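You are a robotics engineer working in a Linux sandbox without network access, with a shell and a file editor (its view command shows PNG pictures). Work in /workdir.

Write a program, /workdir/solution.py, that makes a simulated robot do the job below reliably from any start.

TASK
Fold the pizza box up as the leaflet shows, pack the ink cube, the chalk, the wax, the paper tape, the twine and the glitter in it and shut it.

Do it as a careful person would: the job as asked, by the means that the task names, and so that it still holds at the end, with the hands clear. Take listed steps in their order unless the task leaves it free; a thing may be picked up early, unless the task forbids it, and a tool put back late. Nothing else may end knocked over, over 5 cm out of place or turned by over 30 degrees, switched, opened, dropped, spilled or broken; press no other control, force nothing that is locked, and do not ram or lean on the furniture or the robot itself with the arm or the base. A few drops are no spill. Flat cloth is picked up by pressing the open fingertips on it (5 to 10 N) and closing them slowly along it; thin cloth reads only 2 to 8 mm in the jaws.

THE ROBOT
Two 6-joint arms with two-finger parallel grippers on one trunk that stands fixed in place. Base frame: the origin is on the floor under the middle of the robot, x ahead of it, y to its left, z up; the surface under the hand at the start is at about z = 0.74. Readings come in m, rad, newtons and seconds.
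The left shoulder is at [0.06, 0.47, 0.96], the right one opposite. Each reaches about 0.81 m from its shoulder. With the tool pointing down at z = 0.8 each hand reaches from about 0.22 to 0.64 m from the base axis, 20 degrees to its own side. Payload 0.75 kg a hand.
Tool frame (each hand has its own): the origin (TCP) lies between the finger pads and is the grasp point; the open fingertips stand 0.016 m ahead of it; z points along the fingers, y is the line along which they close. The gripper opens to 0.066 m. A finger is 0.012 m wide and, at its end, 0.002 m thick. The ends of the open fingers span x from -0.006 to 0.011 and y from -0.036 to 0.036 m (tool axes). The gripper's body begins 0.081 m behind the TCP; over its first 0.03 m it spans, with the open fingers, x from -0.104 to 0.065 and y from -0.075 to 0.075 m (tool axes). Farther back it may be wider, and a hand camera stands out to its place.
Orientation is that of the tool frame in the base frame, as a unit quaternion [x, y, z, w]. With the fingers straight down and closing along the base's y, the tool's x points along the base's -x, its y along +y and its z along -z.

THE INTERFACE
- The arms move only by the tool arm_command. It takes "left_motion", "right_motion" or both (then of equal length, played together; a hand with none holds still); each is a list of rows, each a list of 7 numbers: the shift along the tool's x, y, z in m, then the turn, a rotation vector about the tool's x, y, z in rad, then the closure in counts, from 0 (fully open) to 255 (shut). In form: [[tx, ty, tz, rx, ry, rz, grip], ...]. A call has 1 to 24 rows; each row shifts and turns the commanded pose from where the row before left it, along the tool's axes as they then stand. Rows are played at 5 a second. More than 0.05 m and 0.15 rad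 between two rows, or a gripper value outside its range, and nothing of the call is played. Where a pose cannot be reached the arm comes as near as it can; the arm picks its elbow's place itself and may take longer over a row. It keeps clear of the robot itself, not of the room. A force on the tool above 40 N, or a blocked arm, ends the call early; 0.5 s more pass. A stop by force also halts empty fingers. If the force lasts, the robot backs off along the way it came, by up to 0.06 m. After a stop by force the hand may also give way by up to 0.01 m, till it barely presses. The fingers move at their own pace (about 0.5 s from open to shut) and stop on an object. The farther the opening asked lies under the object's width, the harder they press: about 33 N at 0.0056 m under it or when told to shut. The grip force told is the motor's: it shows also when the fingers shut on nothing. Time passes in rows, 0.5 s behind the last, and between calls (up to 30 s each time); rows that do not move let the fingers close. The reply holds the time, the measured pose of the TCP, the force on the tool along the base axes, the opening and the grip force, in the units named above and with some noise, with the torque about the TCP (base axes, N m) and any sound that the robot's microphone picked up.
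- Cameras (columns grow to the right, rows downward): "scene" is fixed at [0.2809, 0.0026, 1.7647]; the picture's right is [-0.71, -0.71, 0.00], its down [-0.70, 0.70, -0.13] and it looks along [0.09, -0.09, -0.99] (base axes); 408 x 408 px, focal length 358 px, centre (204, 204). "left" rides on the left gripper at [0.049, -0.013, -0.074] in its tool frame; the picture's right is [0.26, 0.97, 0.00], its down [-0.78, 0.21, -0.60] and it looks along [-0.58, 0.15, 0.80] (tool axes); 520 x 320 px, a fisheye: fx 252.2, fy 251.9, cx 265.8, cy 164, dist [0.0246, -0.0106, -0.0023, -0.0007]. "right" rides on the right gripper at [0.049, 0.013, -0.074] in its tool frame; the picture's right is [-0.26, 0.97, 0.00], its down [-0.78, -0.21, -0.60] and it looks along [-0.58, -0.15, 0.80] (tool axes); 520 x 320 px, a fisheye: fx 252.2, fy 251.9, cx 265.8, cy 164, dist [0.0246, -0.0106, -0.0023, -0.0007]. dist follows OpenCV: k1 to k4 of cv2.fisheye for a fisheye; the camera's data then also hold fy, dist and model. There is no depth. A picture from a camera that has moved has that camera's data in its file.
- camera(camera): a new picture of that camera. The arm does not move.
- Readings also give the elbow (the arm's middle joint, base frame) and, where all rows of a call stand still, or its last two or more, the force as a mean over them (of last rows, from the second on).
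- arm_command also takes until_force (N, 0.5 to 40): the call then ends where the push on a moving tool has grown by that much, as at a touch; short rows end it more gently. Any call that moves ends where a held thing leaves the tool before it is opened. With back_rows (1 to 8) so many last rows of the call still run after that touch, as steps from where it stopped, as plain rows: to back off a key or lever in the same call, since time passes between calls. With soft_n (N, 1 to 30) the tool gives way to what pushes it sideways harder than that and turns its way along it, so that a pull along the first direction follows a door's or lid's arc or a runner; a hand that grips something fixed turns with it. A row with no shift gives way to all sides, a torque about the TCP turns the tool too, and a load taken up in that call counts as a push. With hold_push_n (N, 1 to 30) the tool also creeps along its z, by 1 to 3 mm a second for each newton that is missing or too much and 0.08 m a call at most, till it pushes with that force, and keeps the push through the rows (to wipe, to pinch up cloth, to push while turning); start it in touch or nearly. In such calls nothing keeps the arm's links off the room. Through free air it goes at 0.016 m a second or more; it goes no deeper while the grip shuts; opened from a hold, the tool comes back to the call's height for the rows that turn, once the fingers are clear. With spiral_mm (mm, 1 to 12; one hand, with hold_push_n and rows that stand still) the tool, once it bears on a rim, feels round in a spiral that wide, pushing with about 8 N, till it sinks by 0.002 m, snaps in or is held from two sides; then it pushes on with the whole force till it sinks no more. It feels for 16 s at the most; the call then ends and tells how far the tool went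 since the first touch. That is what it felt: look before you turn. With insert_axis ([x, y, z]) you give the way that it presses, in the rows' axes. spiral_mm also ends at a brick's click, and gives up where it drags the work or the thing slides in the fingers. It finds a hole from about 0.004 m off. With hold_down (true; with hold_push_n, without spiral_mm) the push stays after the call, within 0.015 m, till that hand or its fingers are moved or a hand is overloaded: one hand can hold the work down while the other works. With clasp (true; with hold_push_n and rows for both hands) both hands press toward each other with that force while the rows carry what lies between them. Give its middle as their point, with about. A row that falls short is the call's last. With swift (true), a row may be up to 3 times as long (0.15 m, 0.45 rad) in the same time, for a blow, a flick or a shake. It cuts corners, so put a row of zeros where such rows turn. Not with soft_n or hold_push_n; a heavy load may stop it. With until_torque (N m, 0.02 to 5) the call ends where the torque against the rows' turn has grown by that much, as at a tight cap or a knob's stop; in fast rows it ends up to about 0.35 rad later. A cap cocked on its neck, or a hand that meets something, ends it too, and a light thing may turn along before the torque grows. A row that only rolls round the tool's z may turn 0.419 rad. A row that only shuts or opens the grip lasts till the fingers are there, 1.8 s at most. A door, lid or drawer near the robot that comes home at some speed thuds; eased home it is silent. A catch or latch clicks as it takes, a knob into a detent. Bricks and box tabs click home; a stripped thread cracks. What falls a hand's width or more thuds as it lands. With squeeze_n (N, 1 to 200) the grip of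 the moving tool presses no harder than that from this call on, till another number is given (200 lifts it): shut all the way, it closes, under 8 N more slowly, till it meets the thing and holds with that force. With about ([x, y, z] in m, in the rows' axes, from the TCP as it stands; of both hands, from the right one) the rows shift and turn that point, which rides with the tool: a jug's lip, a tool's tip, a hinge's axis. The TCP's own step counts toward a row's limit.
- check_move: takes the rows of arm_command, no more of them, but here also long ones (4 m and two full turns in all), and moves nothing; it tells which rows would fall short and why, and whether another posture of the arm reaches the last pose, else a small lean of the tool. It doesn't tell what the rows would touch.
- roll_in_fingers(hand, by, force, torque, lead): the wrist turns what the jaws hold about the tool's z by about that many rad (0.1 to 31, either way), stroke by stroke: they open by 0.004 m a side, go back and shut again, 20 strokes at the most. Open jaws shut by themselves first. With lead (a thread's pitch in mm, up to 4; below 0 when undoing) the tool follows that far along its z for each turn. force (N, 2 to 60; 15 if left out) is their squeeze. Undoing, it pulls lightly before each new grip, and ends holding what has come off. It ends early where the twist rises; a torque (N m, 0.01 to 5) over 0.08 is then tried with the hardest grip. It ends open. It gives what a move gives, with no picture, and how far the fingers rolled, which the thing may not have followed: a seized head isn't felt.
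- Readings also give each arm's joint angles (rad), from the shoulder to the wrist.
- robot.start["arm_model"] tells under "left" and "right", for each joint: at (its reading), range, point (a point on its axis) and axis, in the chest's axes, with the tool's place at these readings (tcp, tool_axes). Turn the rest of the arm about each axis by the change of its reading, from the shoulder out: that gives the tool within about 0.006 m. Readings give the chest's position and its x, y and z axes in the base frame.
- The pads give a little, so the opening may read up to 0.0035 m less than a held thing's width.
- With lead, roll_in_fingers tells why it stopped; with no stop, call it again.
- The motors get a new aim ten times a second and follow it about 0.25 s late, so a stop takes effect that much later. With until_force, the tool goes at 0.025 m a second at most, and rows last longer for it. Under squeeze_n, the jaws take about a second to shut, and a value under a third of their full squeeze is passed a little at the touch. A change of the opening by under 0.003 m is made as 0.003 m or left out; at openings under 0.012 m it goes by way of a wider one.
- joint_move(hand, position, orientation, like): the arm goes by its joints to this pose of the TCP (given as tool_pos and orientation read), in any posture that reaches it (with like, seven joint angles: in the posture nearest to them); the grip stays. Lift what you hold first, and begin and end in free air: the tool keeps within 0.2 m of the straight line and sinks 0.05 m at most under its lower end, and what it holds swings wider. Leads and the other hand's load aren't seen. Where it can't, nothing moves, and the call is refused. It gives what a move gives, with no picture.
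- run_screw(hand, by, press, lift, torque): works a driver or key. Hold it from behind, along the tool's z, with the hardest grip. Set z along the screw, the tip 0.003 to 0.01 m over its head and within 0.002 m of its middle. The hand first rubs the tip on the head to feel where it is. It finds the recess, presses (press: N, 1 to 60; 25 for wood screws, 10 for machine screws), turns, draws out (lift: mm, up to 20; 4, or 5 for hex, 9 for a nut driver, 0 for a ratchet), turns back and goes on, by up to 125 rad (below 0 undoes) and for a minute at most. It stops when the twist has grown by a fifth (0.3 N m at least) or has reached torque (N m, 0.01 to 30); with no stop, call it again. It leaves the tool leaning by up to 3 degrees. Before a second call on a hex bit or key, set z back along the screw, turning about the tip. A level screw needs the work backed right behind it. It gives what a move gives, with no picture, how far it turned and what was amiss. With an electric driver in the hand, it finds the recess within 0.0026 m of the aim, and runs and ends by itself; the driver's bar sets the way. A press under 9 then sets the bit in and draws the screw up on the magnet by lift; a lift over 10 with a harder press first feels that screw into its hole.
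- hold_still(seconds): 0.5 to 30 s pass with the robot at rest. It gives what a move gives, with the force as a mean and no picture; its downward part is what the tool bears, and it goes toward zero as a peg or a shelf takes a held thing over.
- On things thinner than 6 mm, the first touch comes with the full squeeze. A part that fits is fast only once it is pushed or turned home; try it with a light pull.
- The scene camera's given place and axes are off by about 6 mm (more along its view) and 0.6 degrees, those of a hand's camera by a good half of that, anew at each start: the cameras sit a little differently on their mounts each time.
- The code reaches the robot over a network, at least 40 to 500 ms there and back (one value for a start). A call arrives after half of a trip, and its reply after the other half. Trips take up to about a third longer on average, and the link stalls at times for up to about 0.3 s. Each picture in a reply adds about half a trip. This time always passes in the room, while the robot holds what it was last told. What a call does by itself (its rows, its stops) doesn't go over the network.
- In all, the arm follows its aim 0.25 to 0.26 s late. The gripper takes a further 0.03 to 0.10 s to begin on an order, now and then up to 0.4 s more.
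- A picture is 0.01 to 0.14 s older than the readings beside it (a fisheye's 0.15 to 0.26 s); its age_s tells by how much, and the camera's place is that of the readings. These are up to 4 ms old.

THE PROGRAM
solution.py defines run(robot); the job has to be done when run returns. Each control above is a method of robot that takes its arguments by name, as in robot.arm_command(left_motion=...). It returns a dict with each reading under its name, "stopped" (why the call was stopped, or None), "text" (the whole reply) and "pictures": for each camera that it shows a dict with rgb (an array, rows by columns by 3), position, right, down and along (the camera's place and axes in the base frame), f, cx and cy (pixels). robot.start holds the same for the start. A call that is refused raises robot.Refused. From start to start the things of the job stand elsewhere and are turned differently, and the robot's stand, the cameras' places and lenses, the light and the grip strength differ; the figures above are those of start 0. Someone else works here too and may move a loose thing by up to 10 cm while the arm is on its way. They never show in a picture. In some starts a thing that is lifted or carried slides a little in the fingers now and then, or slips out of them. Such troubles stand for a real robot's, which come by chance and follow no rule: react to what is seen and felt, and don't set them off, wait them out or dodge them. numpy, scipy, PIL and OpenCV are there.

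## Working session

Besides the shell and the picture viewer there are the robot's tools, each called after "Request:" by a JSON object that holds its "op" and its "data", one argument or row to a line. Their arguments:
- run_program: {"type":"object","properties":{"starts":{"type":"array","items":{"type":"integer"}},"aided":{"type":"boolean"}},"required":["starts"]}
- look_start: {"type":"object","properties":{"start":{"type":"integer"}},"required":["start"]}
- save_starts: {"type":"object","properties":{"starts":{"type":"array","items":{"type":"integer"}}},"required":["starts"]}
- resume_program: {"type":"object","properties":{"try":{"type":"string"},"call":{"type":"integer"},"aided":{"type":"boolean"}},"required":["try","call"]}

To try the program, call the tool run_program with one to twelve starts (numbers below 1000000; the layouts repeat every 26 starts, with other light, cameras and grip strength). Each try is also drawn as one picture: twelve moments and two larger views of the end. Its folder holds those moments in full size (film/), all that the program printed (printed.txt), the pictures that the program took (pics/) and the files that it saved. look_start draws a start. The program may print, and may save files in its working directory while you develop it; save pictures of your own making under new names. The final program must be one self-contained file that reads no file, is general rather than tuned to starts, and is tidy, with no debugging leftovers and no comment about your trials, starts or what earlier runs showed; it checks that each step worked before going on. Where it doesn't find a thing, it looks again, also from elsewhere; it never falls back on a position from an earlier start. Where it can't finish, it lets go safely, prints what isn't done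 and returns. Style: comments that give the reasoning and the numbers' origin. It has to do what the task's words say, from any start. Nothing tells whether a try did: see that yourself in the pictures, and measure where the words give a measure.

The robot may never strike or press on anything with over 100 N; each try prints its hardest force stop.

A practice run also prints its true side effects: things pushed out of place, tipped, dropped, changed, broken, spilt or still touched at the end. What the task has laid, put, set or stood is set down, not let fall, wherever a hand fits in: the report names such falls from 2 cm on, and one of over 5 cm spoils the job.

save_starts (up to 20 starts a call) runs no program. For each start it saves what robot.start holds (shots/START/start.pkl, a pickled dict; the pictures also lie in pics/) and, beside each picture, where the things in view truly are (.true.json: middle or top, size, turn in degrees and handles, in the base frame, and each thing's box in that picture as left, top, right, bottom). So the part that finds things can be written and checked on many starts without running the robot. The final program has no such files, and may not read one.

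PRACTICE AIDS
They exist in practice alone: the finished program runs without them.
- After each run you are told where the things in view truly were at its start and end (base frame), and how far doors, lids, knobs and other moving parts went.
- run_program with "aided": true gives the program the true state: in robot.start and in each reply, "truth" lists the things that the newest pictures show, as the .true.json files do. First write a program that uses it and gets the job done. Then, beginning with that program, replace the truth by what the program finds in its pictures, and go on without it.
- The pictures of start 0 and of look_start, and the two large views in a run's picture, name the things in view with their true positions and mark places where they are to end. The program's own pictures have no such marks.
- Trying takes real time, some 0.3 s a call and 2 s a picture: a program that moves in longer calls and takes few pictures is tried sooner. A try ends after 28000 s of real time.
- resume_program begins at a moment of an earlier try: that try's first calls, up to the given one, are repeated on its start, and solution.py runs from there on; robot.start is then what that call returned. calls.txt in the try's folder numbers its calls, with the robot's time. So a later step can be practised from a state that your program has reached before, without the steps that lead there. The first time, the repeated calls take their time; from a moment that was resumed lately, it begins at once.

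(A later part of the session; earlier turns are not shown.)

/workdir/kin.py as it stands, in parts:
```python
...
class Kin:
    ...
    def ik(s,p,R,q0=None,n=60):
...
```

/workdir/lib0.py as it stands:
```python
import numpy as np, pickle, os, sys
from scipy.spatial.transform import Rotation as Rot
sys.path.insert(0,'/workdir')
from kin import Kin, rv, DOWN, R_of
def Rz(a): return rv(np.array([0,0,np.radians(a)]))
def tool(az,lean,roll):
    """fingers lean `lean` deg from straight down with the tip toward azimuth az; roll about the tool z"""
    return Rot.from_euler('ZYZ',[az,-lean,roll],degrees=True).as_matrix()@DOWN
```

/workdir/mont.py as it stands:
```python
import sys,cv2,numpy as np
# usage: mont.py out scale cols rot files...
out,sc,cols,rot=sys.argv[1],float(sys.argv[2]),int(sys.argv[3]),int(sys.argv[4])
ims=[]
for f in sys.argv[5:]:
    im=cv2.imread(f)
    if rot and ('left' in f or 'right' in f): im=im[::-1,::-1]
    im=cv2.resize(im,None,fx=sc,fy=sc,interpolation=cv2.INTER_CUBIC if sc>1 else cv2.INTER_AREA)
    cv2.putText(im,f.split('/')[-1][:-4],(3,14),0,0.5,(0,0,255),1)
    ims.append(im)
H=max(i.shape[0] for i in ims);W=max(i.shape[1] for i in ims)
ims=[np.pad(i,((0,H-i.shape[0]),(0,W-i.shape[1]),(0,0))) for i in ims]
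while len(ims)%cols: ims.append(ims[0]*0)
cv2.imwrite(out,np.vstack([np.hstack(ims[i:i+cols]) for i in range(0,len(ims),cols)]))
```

Request:
{"op": "run_program", "data": {
  "starts": [0,1,15],
  "aided": true
}}

```text
start 0: the program ran to its end; ended at 259 s after 226 calls; force stops 0; side effects: none; picture: runs/007_start0/film.png
truly, at the start (base frame, m): pizza box middle [0.36, -0.014, 0.741], turned -94.0 degrees; ink cube middle [0.562, 0.249, 0.757], turned 103.0 degrees; pizza box inside top [0.361, -0.014, 0.743], turned -94.0 degrees; chalk middle [0.491, 0.226, 0.757], turned 108.0 degrees; wax middle [0.42, 0.203, 0.757], turned 113.0 degrees; paper tape middle [0.436, -0.245, 0.757], turned 116.0 degrees; twine middle [0.372, -0.283, 0.757], turned 121.0 degrees; glitter middle [0.307, -0.321, 0.757], turned 126.0 degrees; pizza box right side middle [0.353, -0.12, 0.741], turned to 0.0 degrees (shut 90.0, open 0.0); pizza box right back ear middle [0.441, -0.125, 0.741], turned to 0.0 degrees (shut 90.0, open 0.0); second narrow board middle [0.372, -0.283, 0.744], turned 121.0 degrees; pizza box right front ear middle [0.263, -0.114, 0.741], turned to 0.0 degrees (shut 90.0, open 0.0); pizza box right lid wing middle [0.528, -0.121, 0.741], turned to 0.0 degrees (shut 90.0, open 0.0); pizza box back wall middle [0.448, -0.02, 0.741], turned to -0.0 degrees (shut 90.0, open 0.0); pizza box left side middle [0.366, 0.092, 0.741], turned to 0.0 degrees (shut 90.0, open 0.0); pizza box left front ear middle [0.277, 0.097, 0.741], turned to 0.0 degrees (shut 90.0, open 0.0)
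truly, at the end (base frame, m): pizza box middle [0.36, -0.014, 0.741], turned -94.0 degrees; ink cube middle [0.562, 0.249, 0.757], turned 103.0 degrees; pizza box inside top [0.361, -0.014, 0.743], turned -94.0 degrees; wax middle [0.42, 0.203, 0.757], turned 113.0 degrees; paper tape middle [0.436, -0.245, 0.757], turned 116.0 degrees; twine middle [0.372, -0.283, 0.757], turned 121.0 degrees; glitter middle [0.307, -0.321, 0.757], turned 126.0 degrees; pizza box left back ear middle [0.454, 0.086, 0.741], turned to 0.0 degrees (shut 90.0, open 0.0); pizza box left side middle [0.366, 0.092, 0.741], turned to 0.0 degrees (shut 90.0, open 0.0); first narrow board middle [0.491, 0.226, 0.744], turned 108.0 degrees; pizza box left lid wing middle [0.54, 0.071, 0.741], turned to 0.0 degrees (shut 90.0, open 0.0); pizza box left front ear middle [0.277, 0.097, 0.741], turned to 0.0 degrees (shut 90.0, open 0.0); pizza box back wall middle [0.448, -0.02, 0.741], turned to -0.0 degrees (shut 90.0, open 0.0); pizza box right front ear middle [0.263, -0.114, 0.741], turned to 0.0 degrees (shut 90.0, open 0.0); pizza box lid middle [0.532, -0.025, 0.741], turned to 0.0 degrees (shut 90.0, open 0.0); pizza box front wall middle [0.271, -0.008, 0.741], turned to -0.0 degrees (shut 90.0, open 0.0)
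truly, parts that move: pizza box right side turns from 90 (shut) to 0 (open) degrees: 0 at the start, 0 to 0 on the way, 0 at the end; pizza box right back ear turns from 90 (shut) to 0 (open) degrees: 0 at the start, 0 to 0 on the way, 0 at the end; pizza box right front ear turns from 90 (shut) to 0 (open) degrees: 0 at the start, 0 to 0 on the way, 0 at the end; pizza box right lid wing turns from 90 (shut) to 0 (open) degrees: 0 at the start, 0 to 0 on the way, 0 at the end; pizza box back wall turns from 90 (shut) to 0 (open) degrees: -0 at the start, -0 to -0 on the way, -0 at the end; pizza box left side turns from 90 (shut) to 0 (open) degrees: 0 at the start, 0 to 0 on the way, 0 at the end; pizza box left front ear turns from 90 (shut) to 0 (open) degrees: 0 at the start, 0 to 0 on the way, 0 at the end; pizza box front wall turns from 90 (shut) to 0 (open) degrees: -0 at the start, -0 to -0 on the way, -0 at the end

start 1: the program ran to its end; ended at 274 s after 221 calls; force stops 0; side effects: none; picture: runs/007_start1/film.png
truly, at the start (base frame, m): pizza box middle [0.375, 0.051, 0.741], turned -72.0 degrees; ink cube middle [0.593, 0.293, 0.757], turned 79.0 degrees; pizza box inside top [0.377, 0.051, 0.743], turned -72.0 degrees; chalk middle [0.518, 0.301, 0.757], turned 84.0 degrees; wax middle [0.443, 0.309, 0.757], turned 89.0 degrees; paper tape middle [0.57, -0.145, 0.757], turned 166.0 degrees; twine middle [0.558, -0.219, 0.757], turned 171.0 degrees; glitter middle [0.546, -0.293, 0.757], turned 176.0 degrees; pizza box right front ear middle [0.324, -0.078, 0.741], turned to 0.0 degrees (shut 90.0, open 0.0); pizza box left side middle [0.342, 0.152, 0.741], turned to 0.0 degrees (shut 90.0, open 0.0); pizza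 box left back ear middle [0.426, 0.179, 0.741], turned to 0.0 degrees (shut 90.0, open 0.0); pizza box right side middle [0.409, -0.05, 0.741], turned to 0.0 degrees (shut 90.0, open 0.0); pizza box left front ear middle [0.257, 0.123, 0.741], turned to 0.0 degrees (shut 90.0, open 0.0); pizza box front wall middle [0.291, 0.023, 0.741], turned to -0.0 degrees (shut 90.0, open 0.0); pizza box left lid wing middle [0.511, 0.198, 0.741], turned to 0.0 degrees (shut 90.0, open 0.0); pizza box wall top middle [0.269, 0.016, 0.741], turned to -0.0 degrees (shut 90.0, open 0.0)
truly, at the end (base frame, m): pizza box middle [0.383, 0.099, 0.742], turned -79.0 degrees; ink cube middle [0.593, 0.293, 0.757], turned 79.0 degrees; pizza box inside top [0.385, 0.099, 0.743], turned -79.0 degrees; chalk middle [0.518, 0.301, 0.757], turned 84.0 degrees; wax middle [0.443, 0.309, 0.757], turned 89.0 degrees; paper tape middle [0.57, -0.145, 0.757], turned 166.0 degrees; twine middle [0.558, -0.219, 0.757], turned 171.0 degrees; glitter middle [0.546, -0.293, 0.757], turned 176.0 degrees; pizza box left front ear middle [0.274, 0.185, 0.742], turned to 0.0 degrees (shut 90.0, open 0.0); pizza box left side middle [0.362, 0.203, 0.742], turned to 0.2 degrees (shut 90.0, open 0.0); pizza box inner wall middle [0.252, 0.073, 0.742], turned to 0.3 degrees (shut 90.0, open 0.0); pizza box wall top middle [0.274, 0.077, 0.742], turned to 0.5 degrees (shut 90.0, open 0.0); pizza box front wall middle [0.296, 0.081, 0.742], turned to -0.0 degrees (shut 90.0, open 0.0); pizza box left back ear middle [0.449, 0.22, 0.742], turned to 0.0 degrees (shut 90.0, open 0.0); pizza box right back ear middle [0.49, 0.012, 0.742], turned to 0.0 degrees (shut 90.0, open 0.0); pizza box back wall middle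 [0.47, 0.116, 0.741], turned to -0.0 degrees (shut 90.0, open 0.0)
truly, parts that move: pizza box right front ear turns from 90 (shut) to 0 (open) degrees: 0 at the start, 0 to 0.1 on the way, 0.1 at the end; pizza box left side turns from 90 (shut) to 0 (open) degrees: 0 at the start, 0 to 0.2 on the way, 0.2 at the end; pizza box left back ear turns from 90 (shut) to 0 (open) degrees: 0 at the start, 0 to 0 on the way, 0 at the end; pizza box right side turns from 90 (shut) to 0 (open) degrees: 0 at the start, 0 to 0.1 on the way, 0.1 at the end; pizza box left front ear turns from 90 (shut) to 0 (open) degrees: 0 at the start, 0 to 0 on the way, 0 at the end; pizza box front wall turns from 90 (shut) to 0 (open) degrees: -0 at the start, -0.3 to -0 on the way, -0 at the end; pizza box left lid wing turns from 90 (shut) to 0 (open) degrees: 0 at the start, 0 to 0 on the way, 0 at the end; pizza box wall top turns from 90 (shut) to 0 (open) degrees: -0 at the start, -0 to 0.5 on the way, 0.5 at the end

start 15: the program ran to its end; ended at 341 s after 224 calls; force stops 0; side effects: none; picture: runs/007_start15/film.png
truly, at the start (base frame, m): pizza box middle [0.378, -0.116, 0.741], turned -109.0 degrees; ink cube middle [0.296, 0.113, 0.757], turned -100.0 degrees; pizza box inside top [0.38, -0.117, 0.743], turned -109.0 degrees; chalk middle [0.371, 0.106, 0.757], turned -95.0 degrees; wax middle [0.446, 0.099, 0.757], turned -90.0 degrees; paper tape middle [0.352, -0.314, 0.757], turned -128.0 degrees; twine middle [0.415, -0.355, 0.757], turned -123.0 degrees; glitter middle [0.478, -0.396, 0.757], turned -118.0 degrees; pizza box left front ear middle [0.328, 0.014, 0.741], turned to 0.0 degrees (shut 90.0, open 0.0); first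 narrow board middle [0.371, 0.106, 0.744], turned -95.0 degrees; pizza box left side middle [0.413, -0.016, 0.741], turned to 0.0 degrees (shut 90.0, open 0.0); pizza box front wall middle [0.294, -0.087, 0.741], turned to -0.0 degrees (shut 90.0, open 0.0); pizza box wall top middle [0.273, -0.079, 0.741], turned to -0.0 degrees (shut 90.0, open 0.0); second narrow board middle [0.415, -0.355, 0.744], turned -123.0 degrees; pizza box inner wall middle [0.252, -0.072, 0.741], turned to 0.0 degrees (shut 90.0, open 0.0); pizza box left back ear middle [0.496, -0.045, 0.741], turned to 0.0 degrees (shut 90.0, open 0.0)
truly, at the end (base frame, m): pizza box middle [0.378, -0.116, 0.741], turned -109.0 degrees; ink cube middle [0.296, 0.113, 0.757], turned -100.0 degrees; pizza box inside top [0.38, -0.117, 0.743], turned -109.0 degrees; chalk middle [0.371, 0.106, 0.757], turned -95.0 degrees; wax middle [0.446, 0.099, 0.757], turned -90.0 degrees; paper tape middle [0.352, -0.314, 0.757], turned -128.0 degrees; twine middle [0.415, -0.355, 0.757], turned -123.0 degrees; glitter middle [0.478, -0.396, 0.757], turned -118.0 degrees; second narrow board middle [0.415, -0.355, 0.744], turned -123.0 degrees; pizza box right side middle [0.343, -0.216, 0.741], turned to 0.0 degrees (shut 90.0, open 0.0); pizza box right back ear middle [0.426, -0.245, 0.741], turned to 0.0 degrees (shut 90.0, open 0.0); pizza box right front ear middle [0.258, -0.186, 0.741], turned to 0.0 degrees (shut 90.0, open 0.0); pizza box right lid wing middle [0.511, -0.265, 0.741], turned to 0.0 degrees (shut 90.0, open 0.0); pizza box back wall middle [0.462, -0.146, 0.741], turned to -0.0 degrees (shut 90.0, open 0.0); first narrow board middle [0.371, 0.106, 0.744], turned -95.0 degrees; pizza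 box front wall middle [0.294, -0.087, 0.741], turned to -0.0 degrees (shut 90.0, open 0.0)
truly, parts that move: pizza box left front ear turns from 90 (shut) to 0 (open) degrees: 0 at the start, 0 to 0 on the way, 0 at the end; pizza box left side turns from 90 (shut) to 0 (open) degrees: 0 at the start, 0 to 0 on the way, 0 at the end; pizza box front wall turns from 90 (shut) to 0 (open) degrees: -0 at the start, -0 to -0 on the way, -0 at the end; pizza box wall top turns from 90 (shut) to 0 (open) degrees: -0 at the start, -0 to -0 on the way, -0 at the end; pizza box inner wall turns from 90 (shut) to 0 (open) degrees: 0 at the start, 0 to 0 on the way, 0 at the end; pizza box left back ear turns from 90 (shut) to 0 (open) degrees: 0 at the start, 0 to 0 on the way, 0 at the end; pizza box right back ear turns from 90 (shut) to 0 (open) degrees: 0 at the start, 0 to 0 on the way, 0 at the end; pizza box right lid wing turns from 90 (shut) to 0 (open) degrees: 0 at the start, 0 to 0 on the way, 0 at the end
```

```bash
ls /workdir/runs
```

```text
002_start1
004_start0
005_start0
006_start0
007_start0
007_start1
007_start15
```

```bash
cd /workdir; python3 - <<'E'
from lib0 import *
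np.set_printoptions(precision=1,suppress=True,linewidth=200)
for s in (1,):
    S,log=pickle.load(open(f'runs/007_start{s}/log.pkl','rb'))
    K={h:Kin(S['arm_model'][h]) for h in('left','right')}
    for i,(tag,h,c,r) in enumerate(log[:75]):
        if tag in('cam','scene'): continue
        p=np.array(r[h+'_tool_pos']);R=Rot.from_quat(r[h+'_orientation']).as_matrix()
        qm=np.array(r[h+'_joint angles'])[[0,1,3,4,5,6]]
        q,e=K[h].ik(*c,qm)
        b=[t['centre'] for t in r['truth'] if t['name']=='pizza box']
        print(i,tag,h,r['t'],c[0]*1000,(p-c[0])*1000,np.degrees(Rot.from_matrix(R@c[1].T).as_rotvec()),(qm-q)*1000,np.array(r[h+'_wrist_force']),b)
E
```

```text
0 jm left 1.7 [300. 380. 980.] [-0.6 -0.8 -3.7] [0.3 1.1 0. ] [ 2.3 17.9 -1.2  1.7  5.9  2.3] [ 6.5 -2.7  1.9] [[0.375, 0.051, 0.741]]
1 jm right 3.7 [ 300. -380.  980.] [-0.2  0.1 -3.7] [-0.3  1.   0.1] [-0.8 16.  -1.2 -0.3  3.9 -1.9] [6.4 3.9 2.1] [[0.375, 0.051, 0.741]]
3 go left 7.2 [389.1 111.9 811.9] [-6.3  6.7 -6.2] [ 1.1  1.2 -0.1] [ -2.4  -1.1  17.8 -12.9   8.    9.2] [-4.6  4.6  3.4] [[0.375, 0.051, 0.741]]
4 hold left 8.4 [389.1 111.9 811.9] [-5.2  5.4 -5.8] [ 0.7  1.  -0.1] [-2.4  2.9 16.8 -3.9  4.   1.2] [-3.   2.4  2.5] [[0.375, 0.051, 0.741]]
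6 small left 9.9 [388.7 110.7 813.5] [-4.6  6.6 -7.4] [0.9 1.  0.1] [-5.3  5.3 19.4  0.8  1.7 -5.9] [-5.8  4.8  1.6] [[0.375, 0.051, 0.741]]
7 small left 10.9 [388.3 109.5 815. ] [-4.3  5.3 -8.2] [0.9 0.9 0.1] [-3.3  7.7 17.   0.5 -0.7 -1.8] [-4.7  3.4  0.3] [[0.375, 0.051, 0.741]]
8 small left 11.9 [387.9 108.2 816.5] [-4.   5.1 -8.7] [0.9 0.9 0.2] [-3.2 10.  13.6 -1.8 -1.1  0.2] [-5.4  4.4  0.1] [[0.375, 0.051, 0.741]]
9 small left 12.9 [387.5 107.  818. ] [-3.1  5.5 -9.2] [0.9 0.9 0.2] [-4.2 12.3 11.3 -0.2 -0.6 -2.6] [-4.4  5.3 -0.1] [[0.375, 0.051, 0.741]]
10 small left 14.0 [387.  105.8 819.5] [-2.5  5.3 -9.7] [0.9 0.9 0.1] [-5.1 14.6  9.  -0.7 -1.1 -1.4] [-3.6  3.3 -0.9] [[0.375, 0.051, 0.741]]
11 small left 15.0 [387.5 107.  818. ] [-3.1  3.8 -8. ] [ 0.9  0.8 -0.1] [-0.2 12.3  6.3 -5.2  3.4  2.4] [-2.   1.8  1.7] [[0.375, 0.051, 0.741]]
12 small left 16.1 [387.9 108.2 816.5] [-3.6  2.3 -6.2] [ 0.8  0.7 -0.1] [ 2.8 10.   3.6 -8.8  5.9  7.2] [-1.7  1.1  2.1] [[0.375, 0.051, 0.741]]
13 small left 17.1 [388.3 109.5 815. ] [-3.   1.  -4.6] [ 0.5  0.7 -0.3] [ 1.7  7.7  1.  -8.5  6.3  5.2] [-0.1  0.4  3.4] [[0.375, 0.051, 0.741]]
14 small left 18.1 [388.7 110.7 813.5] [-1.8  0.5 -3.3] [ 0.4  0.4 -0.4] [ 1.7  7.3 -1.6 -8.2  6.7  3.1] [ 0.8 -0.7  4.6] [[0.375, 0.051, 0.741]]
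15 small left 19.2 [389.1 111.9 811.9] [-2.5 -0.2 -2.6] [ 0.4  0.4 -0.4] [ 2.6  4.9 -1.2 -7.9  6.   4.2] [ 1.7 -1.3  3.9] [[0.375, 0.051, 0.741]]
16 go left 22.4 [520.6 202.6 860.7] [-5.8  0.1 -7.3] [0.3 1.2 0.3] [ 4.4  5.7 15.4  1.1 -1.6 10.8] [-11.    4.4   1. ] [[0.375, 0.051, 0.741]]
17 hold left 23.6 [520.6 202.6 860.7] [-5.5  0.2 -7.2] [0.5 1.1 0.4] [ 4.4  5.7 14.4 -0.9 -1.6 10.8] [-10.    4.2   0.9] [[0.375, 0.051, 0.741]]
19 small left 25.1 [520.8 204.3 859.8] [-4.9 -0.3 -6.7] [0.5 1.1 0.1] [ 5.9  7.2  8.  -2.6  1.4  9.8] [-9.6  4.2  1.2] [[0.375, 0.051, 0.741]]
20 small left 26.0 [520.9 206.1 858.9] [-3.8 -0.3 -5.6] [ 0.5  0.8 -0.1] [ 4.3  7.7  3.6 -4.2  4.4  6.8] [ 2.5 -2.4  2.4] [[0.375, 0.051, 0.741]]
21 small left 27.0 [521.1 207.9 858. ] [-3.9  0.  -6.3] [ 0.6  0.8 -0.1] [ 3.8  8.2  4.4 -5.9  3.4  4.9] [ 4.  -1.2  3.5] [[0.375, 0.051, 0.741]]
22 small left 28.0 [521.3 209.6 857. ] [-3.5 -1.1 -5.5] [ 0.6  0.8 -0.1] [ 5.2  8.6  2.1 -7.6  4.3  8. ] [ 2.5 -1.1  2.3] [[0.375, 0.051, 0.741]]
23 small left 29.1 [521.5 211.4 856.1] [-3.7  0.  -6.4] [ 0.6  0.8 -0.1] [ 3.7  9.   3.  -5.3  4.3  6. ] [ 4.2 -2.2  2.7] [[0.375, 0.051, 0.741]]
24 small left 30.0 [521.3 209.6 857. ] [-3.6  1.8 -7.5] [ 0.6  0.8 -0.1] [ 0.2  8.6  7.1 -3.6  1.3  1. ] [-4.   2.2  1.1] [[0.375, 0.051, 0.741]]
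25 small left 31.0 [521.1 207.9 858. ] [-3.4  3.5 -8.6] [0.6 1.  0.1] [-3.2  8.2 11.4 -1.9 -1.6 -1.1] [-3.4  2.2  0.5] [[0.375, 0.051, 0.741]]
26 small left 32.0 [520.9 206.1 858.9] [-3.8  3.6 -9.4] [0.6 1.  0.2] [-2.7  7.7 13.6 -0.2 -2.6 -0.2] [-9.9  4.7  1. ] [[0.375, 0.051, 0.741]]
27 small left 33.0 [520.8 204.3 859.8] [-3.3  4.  -8.2] [0.6 1.  0.1] [-5.1  7.2 13.  -0.6 -0.6 -2.2] [-11.1   5.3   0.7] [[0.375, 0.051, 0.741]]
28 small left 34.1 [520.6 202.6 860.7] [-3.8  3.9 -9. ] [0.6 1.  0.1] [-2.6  8.7 15.4 -0.9 -3.6 -2.2] [-9.2  5.2 -0.1] [[0.375, 0.051, 0.741]]
29 go left 36.7 [473.6 125.9 874.2] [ -3.1   3.1 -19.5] [1.5 2.  0.6] [-1.8 36.7 -3.8  8.3  9.9  1.5] [ 9.  -9.5 -4.3] [[0.375, 0.051, 0.741]]
30 hold left 37.9 [473.6 125.9 874.2] [ -3.    3.5 -19.5] [1.6 1.8 0.4] [-1.8 36.7 -1.8  2.3  7.9  1.5] [ 9.8 -9.1 -4.6] [[0.375, 0.051, 0.741]]
32 small left 39.3 [473.8 124.1 873.2] [ -3.3   5.4 -18.3] [1.6 1.8 0.4] [-4.4 29.4  4.7  4.1  7.1 -2.3] [ 2.5 -2.4 -2.8] [[0.375, 0.051, 0.741]]
33 small left 40.3 [473.9 122.4 872.3] [ -3.7   6.3 -16.9] [1.5 1.8 0.4] [-4.  24.   9.2  4.9  6.3 -3. ] [-0.8  1.2 -2.3] [[0.375, 0.051, 0.741]]
34 small left 41.3 [474.1 120.6 871.3] [ -3.8   6.9 -15.1] [1.3 1.6 0.3] [-4.5 18.7 12.8  4.7  5.4 -4.7] [-1.6  2.3 -2.2] [[0.375, 0.051, 0.741]]
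35 small left 42.3 [474.3 118.9 870.3] [ -3.9   5.7 -12.5] [1.2 1.4 0.3] [-3.1 13.3 13.4  4.4  4.5 -1.3] [-4.5  5.6  0.1] [[0.375, 0.051, 0.741]]
36 small left 43.4 [474.4 117.1 869.4] [-3.1  4.5 -8.5] [0.8 1.1 0.3] [-2.6  7.9 10.1  4.1  3.5  0.1] [-7.   8.1  1.7] [[0.375, 0.051, 0.741]]
37 small left 44.5 [474.3 118.9 870.3] [-2.9  2.6 -9.4] [0.8 1.1 0.3] [-0.1 13.3  4.4  2.4  4.5  1.7] [-1.7  1.3  0.5] [[0.375, 0.051, 0.741]]
38 small left 45.4 [474.1 120.6 871.3] [ -2.5   1.2 -10.5] [0.8 1.  0. ] [ 2.5 18.7 -1.2  0.7  5.4  0.3] [ 4.4 -4.7 -1.2] [[0.375, 0.051, 0.741]]
39 small left 46.4 [473.9 122.4 872.3] [ -2.9   1.4 -13.6] [1.1 1.3 0. ] [ 2.  24.  -1.8  0.9  6.3  1. ] [ 6.7 -5.8 -2.1] [[0.375, 0.051, 0.741]]
40 small left 47.5 [473.8 124.1 873.2] [ -3.3   1.2 -15.7] [1.3 1.4 0.1] [ 2.6 29.4 -2.3  1.1  7.1  2.7] [ 7.2 -9.1 -2.9] [[0.375, 0.051, 0.741]]
41 small left 48.5 [473.6 125.9 874.2] [ -2.7   1.8 -17.6] [1.6 1.6 0.2] [ 1.2 34.7 -3.8  1.3  7.9  1.5] [ 8.  -9.5 -5. ] [[0.375, 0.051, 0.741]]
42 go left 51.1 [491.7 180.5 871.4] [-3.1  3.1 -7.8] [ 0.7  0.7 -0.3] [-0.3  7.2 11.8 -4.1 -1.8 -4. ] [-8.9  5.4  0.7] [[0.375, 0.051, 0.741]]
43 hold left 52.4 [491.7 180.5 871.4] [-3.1  2.8 -7.8] [ 0.6  0.7 -0.1] [-1.3  8.2 11.8 -1.1 -1.8 -4. ] [-8.2  4.6 -0.1] [[0.375, 0.051, 0.741]]
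45 small left 54.1 [492.1 179.2 869.9] [-3.4  4.1 -7.6] [ 0.7  1.  -0.1] [-3.3  7.1 13.3 -0.7  0.2 -3.9] [-8.9  5.7  1.3] [[0.375, 0.051, 0.741]]
46 small left 55.0 [492.4 177.9 868.4] [-3.5  5.1 -7.9] [0.7 1.  0.1] [-4.3  4.9 14.8 -0.3  2.1 -2.9] [-9.3  6.   1.6] [[0.375, 0.051, 0.741]]
47 small left 56.1 [492.8 176.6 866.9] [-3.3  3.4 -6.8] [0.6 1.1 0.1] [-2.3  6.7 10.4  0.1  4.1  0.2] [-8.7  6.   0.7] [[0.375, 0.051, 0.741]]
48 small left 57.1 [493.2 175.3 865.5] [-4.   4.4 -8. ] [ 0.7  1.3 -0. ] [-4.3  7.5 12.   0.5  3.9 -1.8] [-9.5  5.5  2.5] [[0.375, 0.051, 0.741]]
49 small left 58.1 [493.5 174.  864. ] [-4.8  4.1 -7.4] [ 0.7  1.2 -0. ] [-3.2  3.3 15.7  0.9  3.8  0.3] [-7.6  4.9  1.9] [[0.375, 0.051, 0.741]]
50 small left 59.1 [493.2 175.3 865.5] [-4.4  2.7 -9.3] [ 0.7  1.2 -0. ] [-1.3 10.5 12.   0.5  0.9  2.2] [-3.   1.7  1.6] [[0.375, 0.051, 0.741]]
51 small left 60.1 [492.8 176.6 866.9] [ -3.9   1.4 -10.7] [ 0.7  1.2 -0. ] [ 0.7 15.7  8.4  0.1 -0.9  4.2] [ 2.1 -0.3 -0.4] [[0.375, 0.051, 0.741]]
52 small left 61.1 [492.4 177.9 868.4] [ -3.7   0.2 -12.3] [0.7 1.1 0. ] [ 2.7 20.9  4.8 -0.3 -1.9  4.1] [ 6.5 -4.5 -3.2] [[0.375, 0.051, 0.741]]
53 small left 62.1 [492.1 179.2 869.9] [ -3.2   0.4 -14.1] [0.9 1.3 0. ] [ 3.7 26.1  3.3 -0.7 -1.8  3.1] [ 8.6 -5.3 -3.5] [[0.375, 0.051, 0.741]]
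54 small left 63.2 [491.7 180.5 871.4] [ -3.    1.2 -16.5] [ 1.   1.5 -0. ] [ 1.7 31.2  0.8 -1.1 -1.8  1. ] [ 9.2 -6.3 -3.6] [[0.375, 0.051, 0.741]]
55 go left 66.2 [500.8  84.  851.3] [-3.  4. -9.] [0.4 1.  0.3] [-2.6  7.8 13.1  5.9 -5.1  0.8] [-7.2  8.9  2.8] [[0.375, 0.051, 0.741]]
56 hold left 67.5 [500.8  84.  851.3] [-1.8  4.3 -9.1] [0.6 0.7 0.5] [-2.6  9.8 11.1 -3.1 -1.1  7.8] [-7.3  7.9  1.9] [[0.375, 0.051, 0.741]]
58 small left 68.9 [498.9  83.9 850.7] [-0.4  3.6 -8.1] [0.5 0.6 0.6] [-2.7 12.4  3.1 -1.7  1.5  7.6] [-3.5  3.4  2.5] [[0.375, 0.051, 0.741]]
59 small left 69.9 [497.   83.7 850.1] [ 0.   4.2 -9.1] [0.6 0.6 0.6] [-3.8 14.9  3.2 -6.1  2.1 10.3] [ 3.4 -2.1  1.8] [[0.375, 0.051, 0.741]]
60 small left 71.0 [495.1  83.6 849.5] [-0.2  3.3 -9.9] [0.7 0.6 0.5] [-2.9 17.3  1.3 -4.5  2.6 10. ] [ 3.  -3.   2.4] [[0.375, 0.051, 0.741]]
61 small left 72.0 [493.1  83.4 849. ] [ -0.3   3.3 -11.2] [0.8 0.8 0.5] [-3.  19.8 -0.5 -4.9  3.  10.5] [ 4.1 -4.5  1.3] [[0.375, 0.051, 0.741]]
62 small left 73.0 [491.2  83.3 848.4] [ -0.4   4.1 -12.9] [0.9 0.9 0.6] [-2.2 22.2  1.8 -7.2  2.4 12. ] [ 5.  -4.8 -0.2] [[0.375, 0.051, 0.741]]
63 small left 74.0 [493.1  83.4 849. ] [ -2.8   3.9 -13.9] [0.9 1.  0.4] [ 1.  19.8 10.5 -9.9 -2.  17.5] [-0.5  1.1  0.1] [[0.375, 0.051, 0.741]]
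64 small left 75.0 [495.1  83.6 849.5] [ -5.1   3.6 -14.4] [1.  1.1 0.1] [  4.1  17.3  15.3 -11.5  -4.4  17. ] [-5.   5.  -0.2] [[0.375, 0.051, 0.741]]
65 small left 76.0 [497.   83.7 850.1] [ -5.5   2.7 -13.5] [0.9 0.9 0.2] [  5.2  14.9  17.2 -11.1  -4.9  17.3] [-6.5  6.4  0.4] [[0.375, 0.051, 0.741]]
66 small left 77.0 [498.9  83.9 850.7] [ -5.3   2.4 -11.8] [0.8 0.8 0.1] [  4.3  12.4  15.1 -12.7  -4.5  18.6] [-7.9  7.8  0.5] [[0.375, 0.051, 0.741]]
67 small left 78.0 [500.8  84.  851.3] [ -4.2   2.6 -10.4] [0.6 0.7 0.3] [  4.4   9.8  15.1 -10.1  -5.1  16.8] [-7.7  8.8  1.3] [[0.375, 0.051, 0.741]]
68 go left 83.1 [381.3  60.7 858.4] [ -4.3   6.6 -21.1] [2.  1.7 0.5] [-2.1 34.3  8.4  3.   3.6  5.3] [ 1.5 -0.7 -6.3] [[0.375, 0.051, 0.741]]
69 hold left 84.3 [381.3  60.7 858.4] [ -4.1   6.4 -20.5] [2.  1.7 0.5] [-2.1 34.3  8.4  3.   3.6  5.3] [ 1.2 -1.1 -6.3] [[0.375, 0.051, 0.741]]
71 small left 85.8 [381.1  61.5 856.6] [ -3.5   5.4 -18.2] [1.9 1.6 0.4] [-1.3 31.5  1.8  2.5 10.   3.9] [ 3.7 -3.7 -3.4] [[0.375, 0.051, 0.741]]
72 small left 86.8 [380.9  62.4 854.8] [ -2.8   3.4 -15.7] [1.7 1.3 0.3] [-0.6 30.6 -2.7  2.   9.3  2.5] [ 6.  -8.9 -3.4] [[0.375, 0.051, 0.741]]
73 small left 87.8 [380.7  63.2 853. ] [ -3.    3.  -14.9] [1.5 1.3 0.2] [ 0.1 29.7 -2.2  1.6  8.7  1. ] [ 6.5 -9.1 -2.8] [[0.375, 0.051, 0.741]]
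74 small left 88.8 [380.5  64.1 851.2] [ -3.2   2.7 -14.2] [1.6 1.3 0.1] [ 0.8 27.7 -2.7  3.2 10.1 -0.5] [ 6.  -8.8 -1.8] [[0.375, 0.051, 0.741]]
```

```bash
cd /workdir; python3 - <<'E'
from lib0 import *
np.set_printoptions(precision=1,suppress=True,linewidth=200)
S,log=pickle.load(open(f'runs/007_start1/log.pkl','rb'))
last=None
for i,(tag,h,c,r) in enumerate(log):
    b=[t['centre'] for t in r['truth'] if t['name']=='pizza box']
    if b and b!=last:
        last=b
        for j in range(max(0,i-3),i+1):
            tag,h,c,r=log[j]
            if 't' in r: print(j,tag,h,r['t'],np.array(r[h+'_tool_pos'])*1000,r[h+'_wrist_force'],r['stopped'],r[h+'_joint angles'],[t['centre'] for t in r['truth'] if t['name']=='pizza box'], r['text'][-200:] if j==i else '')
        print()
E
```

```text
0 jm left 1.7 [299.4 379.2 976.3] [6.5, -2.7, 1.9] None [0.361, -0.281, 0.0, 2.154, 0.002, 1.292, 0.36] [[0.375, 0.051, 0.741]]  angles: [0.918, 0.333, 0.0, 1.269, -0.002, 1.555, 0.911]
right_elbow: [0.154, -0.3471, 1.224]
chest position: [-0.0001, 0.0001, 0.9599]
chest axes: [[1.0, 0.0, 0.0], [0.0, 1.0, 0.0], [0.0, 0.0, 1.0]]

99 go left 116.3 [428.5  10.1 845.7] [-5.9, 9.6, 1.2] None [0.89, 0.616, 0.0, 1.518, 0.044, 0.4, -3.06] [[0.375, 0.051, 0.741]] 
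100 hold left 117.5 [428.6  10.  845.7] [-6.3, 8.9, 1.3] None [0.89, 0.616, 0.0, 1.518, 0.044, 0.401, -3.06] [[0.375, 0.051, 0.741]] 
102 go left 123.0 [305.6  -7.1 772.1] [1.3, 9.2, 14.7] None [1.18, 0.677, 0.0, 1.67, -0.621, 0.405, 0.258] [[0.368, 0.043, 0.742]] lbow: [0.0319, -0.48, 1.264]
left joints allow a turn about the tool's z of: [0.0, 0.0]
chest position: [-0.0001, 0.0002, 0.9599]
chest axes: [[1.0, 0.0, 0.0], [0.0, 1.0, -0.0001], [0.0, 0.0001, 1.0]]

102 go left 123.0 [305.6  -7.1 772.1] [1.3, 9.2, 14.7] None [1.18, 0.677, 0.0, 1.67, -0.621, 0.405, 0.258] [[0.368, 0.043, 0.742]] 
103 hold left 124.2 [305.5  -7.1 772.1] [2.7, 8.5, 14.6] None [1.182, 0.677, 0.0, 1.67, -0.621, 0.405, 0.26] [[0.368, 0.043, 0.742]] 
105 go left 127.2 [298.1  -2.4 778.1] [-0.3, -10.6, 3.3] None [1.234, 0.648, 0.0, 1.778, -1.168, 0.384, -0.049] [[0.379, 0.061, 0.742]] ht_elbow: [0.0319, -0.48, 1.264]
left joints allow a turn about the tool's z of: [0.0, -3.142]
chest position: [-0.0001, 0.0001, 0.9599]
chest axes: [[1.0, 0.0, 0.0], [0.0, 1.0, 0.0], [0.0, 0.0, 1.0]]

105 go left 127.2 [298.1  -2.4 778.1] [-0.3, -10.6, 3.3] None [1.234, 0.648, 0.0, 1.778, -1.168, 0.384, -0.049] [[0.379, 0.061, 0.742]] 
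106 hold left 128.4 [298.3  -2.  778. ] [-0.9, -11.0, 2.9] None [1.234, 0.648, 0.0, 1.78, -1.168, 0.384, -0.049] [[0.379, 0.061, 0.742]] 
108 go left 130.3 [311.2  35.1 779. ] [2.2, -7.0, 0.2] None [1.075, 0.557, 0.0, 1.963, -1.806, 0.073, 0.576] [[0.387, 0.085, 0.742]] 319, -0.48, 1.264]
left joints allow a turn about the tool's z of: [0.349, -2.618]
chest position: [-0.0002, -0.0, 0.9599]
chest axes: [[1.0, 0.0, 0.0001], [0.0, 1.0, 0.0001], [-0.0001, -0.0001, 1.0]]

106 hold left 128.4 [298.3  -2.  778. ] [-0.9, -11.0, 2.9] None [1.234, 0.648, 0.0, 1.78, -1.168, 0.384, -0.049] [[0.379, 0.061, 0.742]] 
108 go left 130.3 [311.2  35.1 779. ] [2.2, -7.0, 0.2] None [1.075, 0.557, 0.0, 1.963, -1.806, 0.073, 0.576] [[0.387, 0.085, 0.742]] 
109 hold left 131.6 [311.   35.3 779. ] [1.5, -6.1, 0.4] None [1.075, 0.557, 0.0, 1.965, -1.819, 0.072, 0.579] [[0.387, 0.086, 0.742]] 319, -0.48, 1.264]
left joints allow a turn about the tool's z of: [0.349, -2.618]
chest position: [-0.0002, -0.0, 0.9599]
chest axes: [[1.0, 0.0, 0.0001], [0.0, 1.0, 0.0001], [-0.0001, -0.0001, 1.0]]

108 go left 130.3 [311.2  35.1 779. ] [2.2, -7.0, 0.2] None [1.075, 0.557, 0.0, 1.963, -1.806, 0.073, 0.576] [[0.387, 0.085, 0.742]] 
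109 hold left 131.6 [311.   35.3 779. ] [1.5, -6.1, 0.4] None [1.075, 0.557, 0.0, 1.965, -1.819, 0.072, 0.579] [[0.387, 0.086, 0.742]] 
111 go left 135.9 [227.8 258.4 897.7] [1.2, -6.6, -4.3] None [1.391, -0.112, 0.0, 2.471, -0.867, 0.986, 1.573] [[0.383, 0.099, 0.742]] _elbow: [0.0319, -0.48, 1.264]
left joints allow a turn about the tool's z of: [4.538, -1.396]
chest position: [-0.0001, 0.0001, 0.9599]
chest axes: [[1.0, 0.0, 0.0], [0.0, 1.0, 0.0], [0.0, 0.0, 1.0]]
```

```bash
cd /workdir; python3 mont.py v/m.png 0.8 4 1 $(ls runs/007_start0/pics/*[lr][ei]*t.png | sed -n '3,34p' | awk 'NR%2==1')
```

```text
(no output)
```

View /workdir/v/m.png

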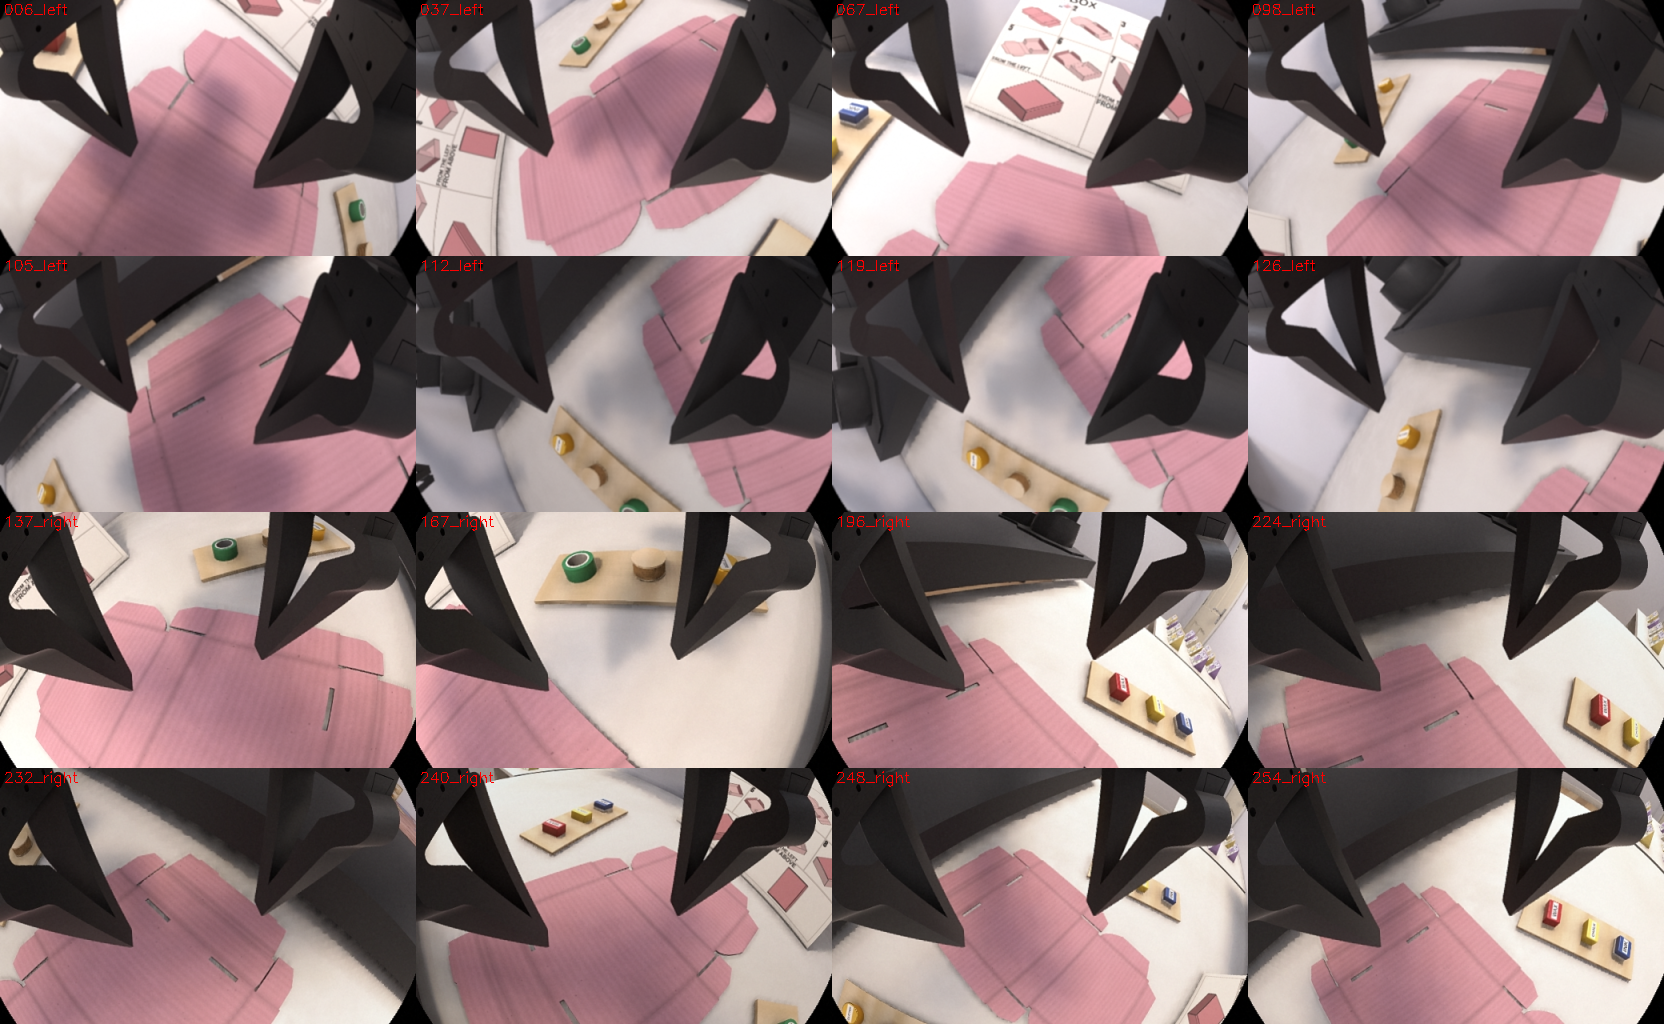

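```bash
cd /workdir; cat > cam0.py <<'E'
import numpy as np, cv2
def project(p,P):
    d=np.asarray(P,float)-p['position']
    x,y,z=d@p['right'],d@p['down'],d@p['along']
    if p.get('model')=='fisheye':
        r=np.hypot(x,y)+1e-12;th=np.arctan2(r,z);k=p['dist'];t2=th*th
        td=th*(1+t2*(k[0]+t2*(k[1]+t2*(k[2]+t2*k[3]))))
        return np.stack([p['cx']+p['f']*td*x/r,p['cy']+p['fy']*td*y/r],-1)
    return np.stack([p['cx']+p['f']*x/z,p['cy']+p['f']*y/z],-1)
E
python3 - <<'E'
import pickle,json,cv2,numpy as np
from cam0 import *
# stack the scene pictures of all layouts in the box frame, aligned by ECC
res=0.0005
xs=np.arange(0.31,-0.19,-res); ys=np.arange(0.16,-0.16,-res)
X,Y=np.meshgrid(xs,ys,indexing='ij')
ims=[];ms=[]
for s in range(26):
    d=pickle.load(open(f'shots/{s}/start.pkl','rb'));p=d['pictures']['scene']
    b=[t for t in json.load(open(f'shots/{s}/pics/000_scene.true.json'))['things'] if t['name']=='pizza box']
    if not b: continue
    b=b[0];a=np.radians(b['yaw']+90)
    P=np.stack([b['centre'][0]+X*np.cos(a)-Y*np.sin(a),b['centre'][1]+X*np.sin(a)+Y*np.cos(a),X*0+0.742],-1)
    uv=project(p,P).astype('f4')
    im=cv2.remap(p['rgb'],uv[...,0],uv[...,1],cv2.INTER_CUBIC).astype('f4')
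    ims.append(im); ms.append(s)
def pk(im): 
    return np.clip(((im[...,0]-im[...,1])/(im[...,0]+10)-0.1)/0.15,0,1).astype('f4')
S,log=pickle.load(open('runs/007_start0/log.pkl','rb'))
p=[l for l in log if l[0]=='scene'][0][3]['pictures']['scene']
b={'centre':[0.36,-0.014]};a=np.radians(-4)
P=np.stack([b['centre'][0]+X*np.cos(a)-Y*np.sin(a),b['centre'][1]+X*np.sin(a)+Y*np.cos(a),X*0+0.742],-1)
uv=project(p,P).astype('f4');ref=cv2.remap(p['rgb'],uv[...,0],uv[...,1],cv2.INTER_CUBIC).astype('f4')
out=[];Ws=[]
for im,s in zip(ims,ms):
    m=cv2.erode((im.max(-1)>110).astype('u1'),np.ones((15,15)))
    W=np.eye(2,3,dtype='f4')
    try:
        for sg in (15,5,2):
            c,W=cv2.findTransformECC(cv2.GaussianBlur(pk(ref),(0,0),sg),cv2.GaussianBlur(pk(im),(0,0),sg),W,cv2.MOTION_AFFINE,(3,50,1e-5),cv2.erode(m,np.ones((sg*2+1,sg*2+1))),1)
    except Exception as e: print(s,'fail');continue
    o=cv2.warpAffine(im,W,im.shape[1::-1],flags=cv2.INTER_LINEAR+cv2.WARP_INVERSE_MAP);mm=cv2.warpAffine(m,W,im.shape[1::-1],flags=cv2.WARP_INVERSE_MAP)
    o[mm==0]=np.nan; out.append(o); Ws.append(W)
    c0=np.array([320,620,1.]); print(s,round(c,3),((W@c0-c0[:2])*0.5).round(1),np.degrees((W[1,0]-W[0,1])/2).round(2),W[0,0].round(3),W[1,1].round(3))
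W=np.median(Ws,0)
med=np.nan_to_num(np.nanmedian(out,0)).astype('f4')
med=cv2.warpAffine(med,W,med.shape[1::-1])
med=med+1.5*(med-cv2.GaussianBlur(med,(0,0),4))
im=cv2.resize(np.clip(med,0,255).astype('u1')[...,::-1],None,fx=1.5,fy=1.5)
for x in np.arange(-180,310,20):
    v=int((0.31-x/1000)/res*1.5);cv2.line(im,(0,v),(15,v),(0,0,0));cv2.putText(im,str(x),(18,v+4),0,0.4,(0,0,0))
for y in np.arange(-140,160,20):
    u=int((0.16-y/1000)/res*1.5);cv2.line(im,(u,0),(u,15),(0,0,0));cv2.putText(im,str(y),(u-12,28),0,0.4,(0,0,0))
cv2.imwrite('v/blank.png',im)
E
```

```text
0 0.999 [0.  0.1] 0.01 0.999 1.0
1 0.996 [-0.6 -1.6] 0.18 1.003 1.007
2 0.998 [ 16.2 -13.7] 0.84 1.004 1.008
3 0.988 [-2.9  2. ] 0.23 1.01 1.011
4 0.999 [-5.2 -0.6] 0.16 1.004 1.005
5 0.997 [ -9.9 -11.1] -0.36 1.002 1.007
6 0.999 [-1.7  3.1] 0.42 1.001 1.004
7 0.987 [-2.5  3.5] 0.19 0.996 0.997
8 0.999 [ -6.9 -17.6] 0.28 1.009 1.012
9 0.995 [ -4.3 -12.1] 0.24 1.015 1.019
10 0.996 [-6.  5.] 0.12 0.991 0.994
11 0.997 [ -5.9 -28.3] -0.26 1.014 1.024
12 0.998 [  4.5 -10.9] 0.38 1.003 1.007
13 0.993 [-6.5 -5.6] 0.57 0.996 0.993
14 0.972 [-0.6 -8.9] -0.26 1.001 1.002
15 0.975 [ -7.  -12.8] -0.14 0.994 0.996
16 0.997 [-10.   -6.9] 0.08 1.004 1.007
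17 0.988 [ 0.9 13.2] 0.04 0.987 0.989
18 0.994 [ -4.6 -12.2] 0.38 1.01 1.012
19 0.993 [  4.3 -10. ] 0.74 1.006 1.01
20 0.995 [ -2.  -20.4] 0.42 0.992 1.003
21 0.997 [-20.4 -14. ] 0.5 1.011 1.013
22 0.997 [ -3.5 -14.3] -0.24 0.995 1.004
23 0.993 [-14.1  12.6] -0.38 1.004 1.003
24 0.999 [-16.7  -7.6] 0.51 1.008 1.011
25 0.998 [ -7.9 -18.4] 0.34 1.013 1.019
```

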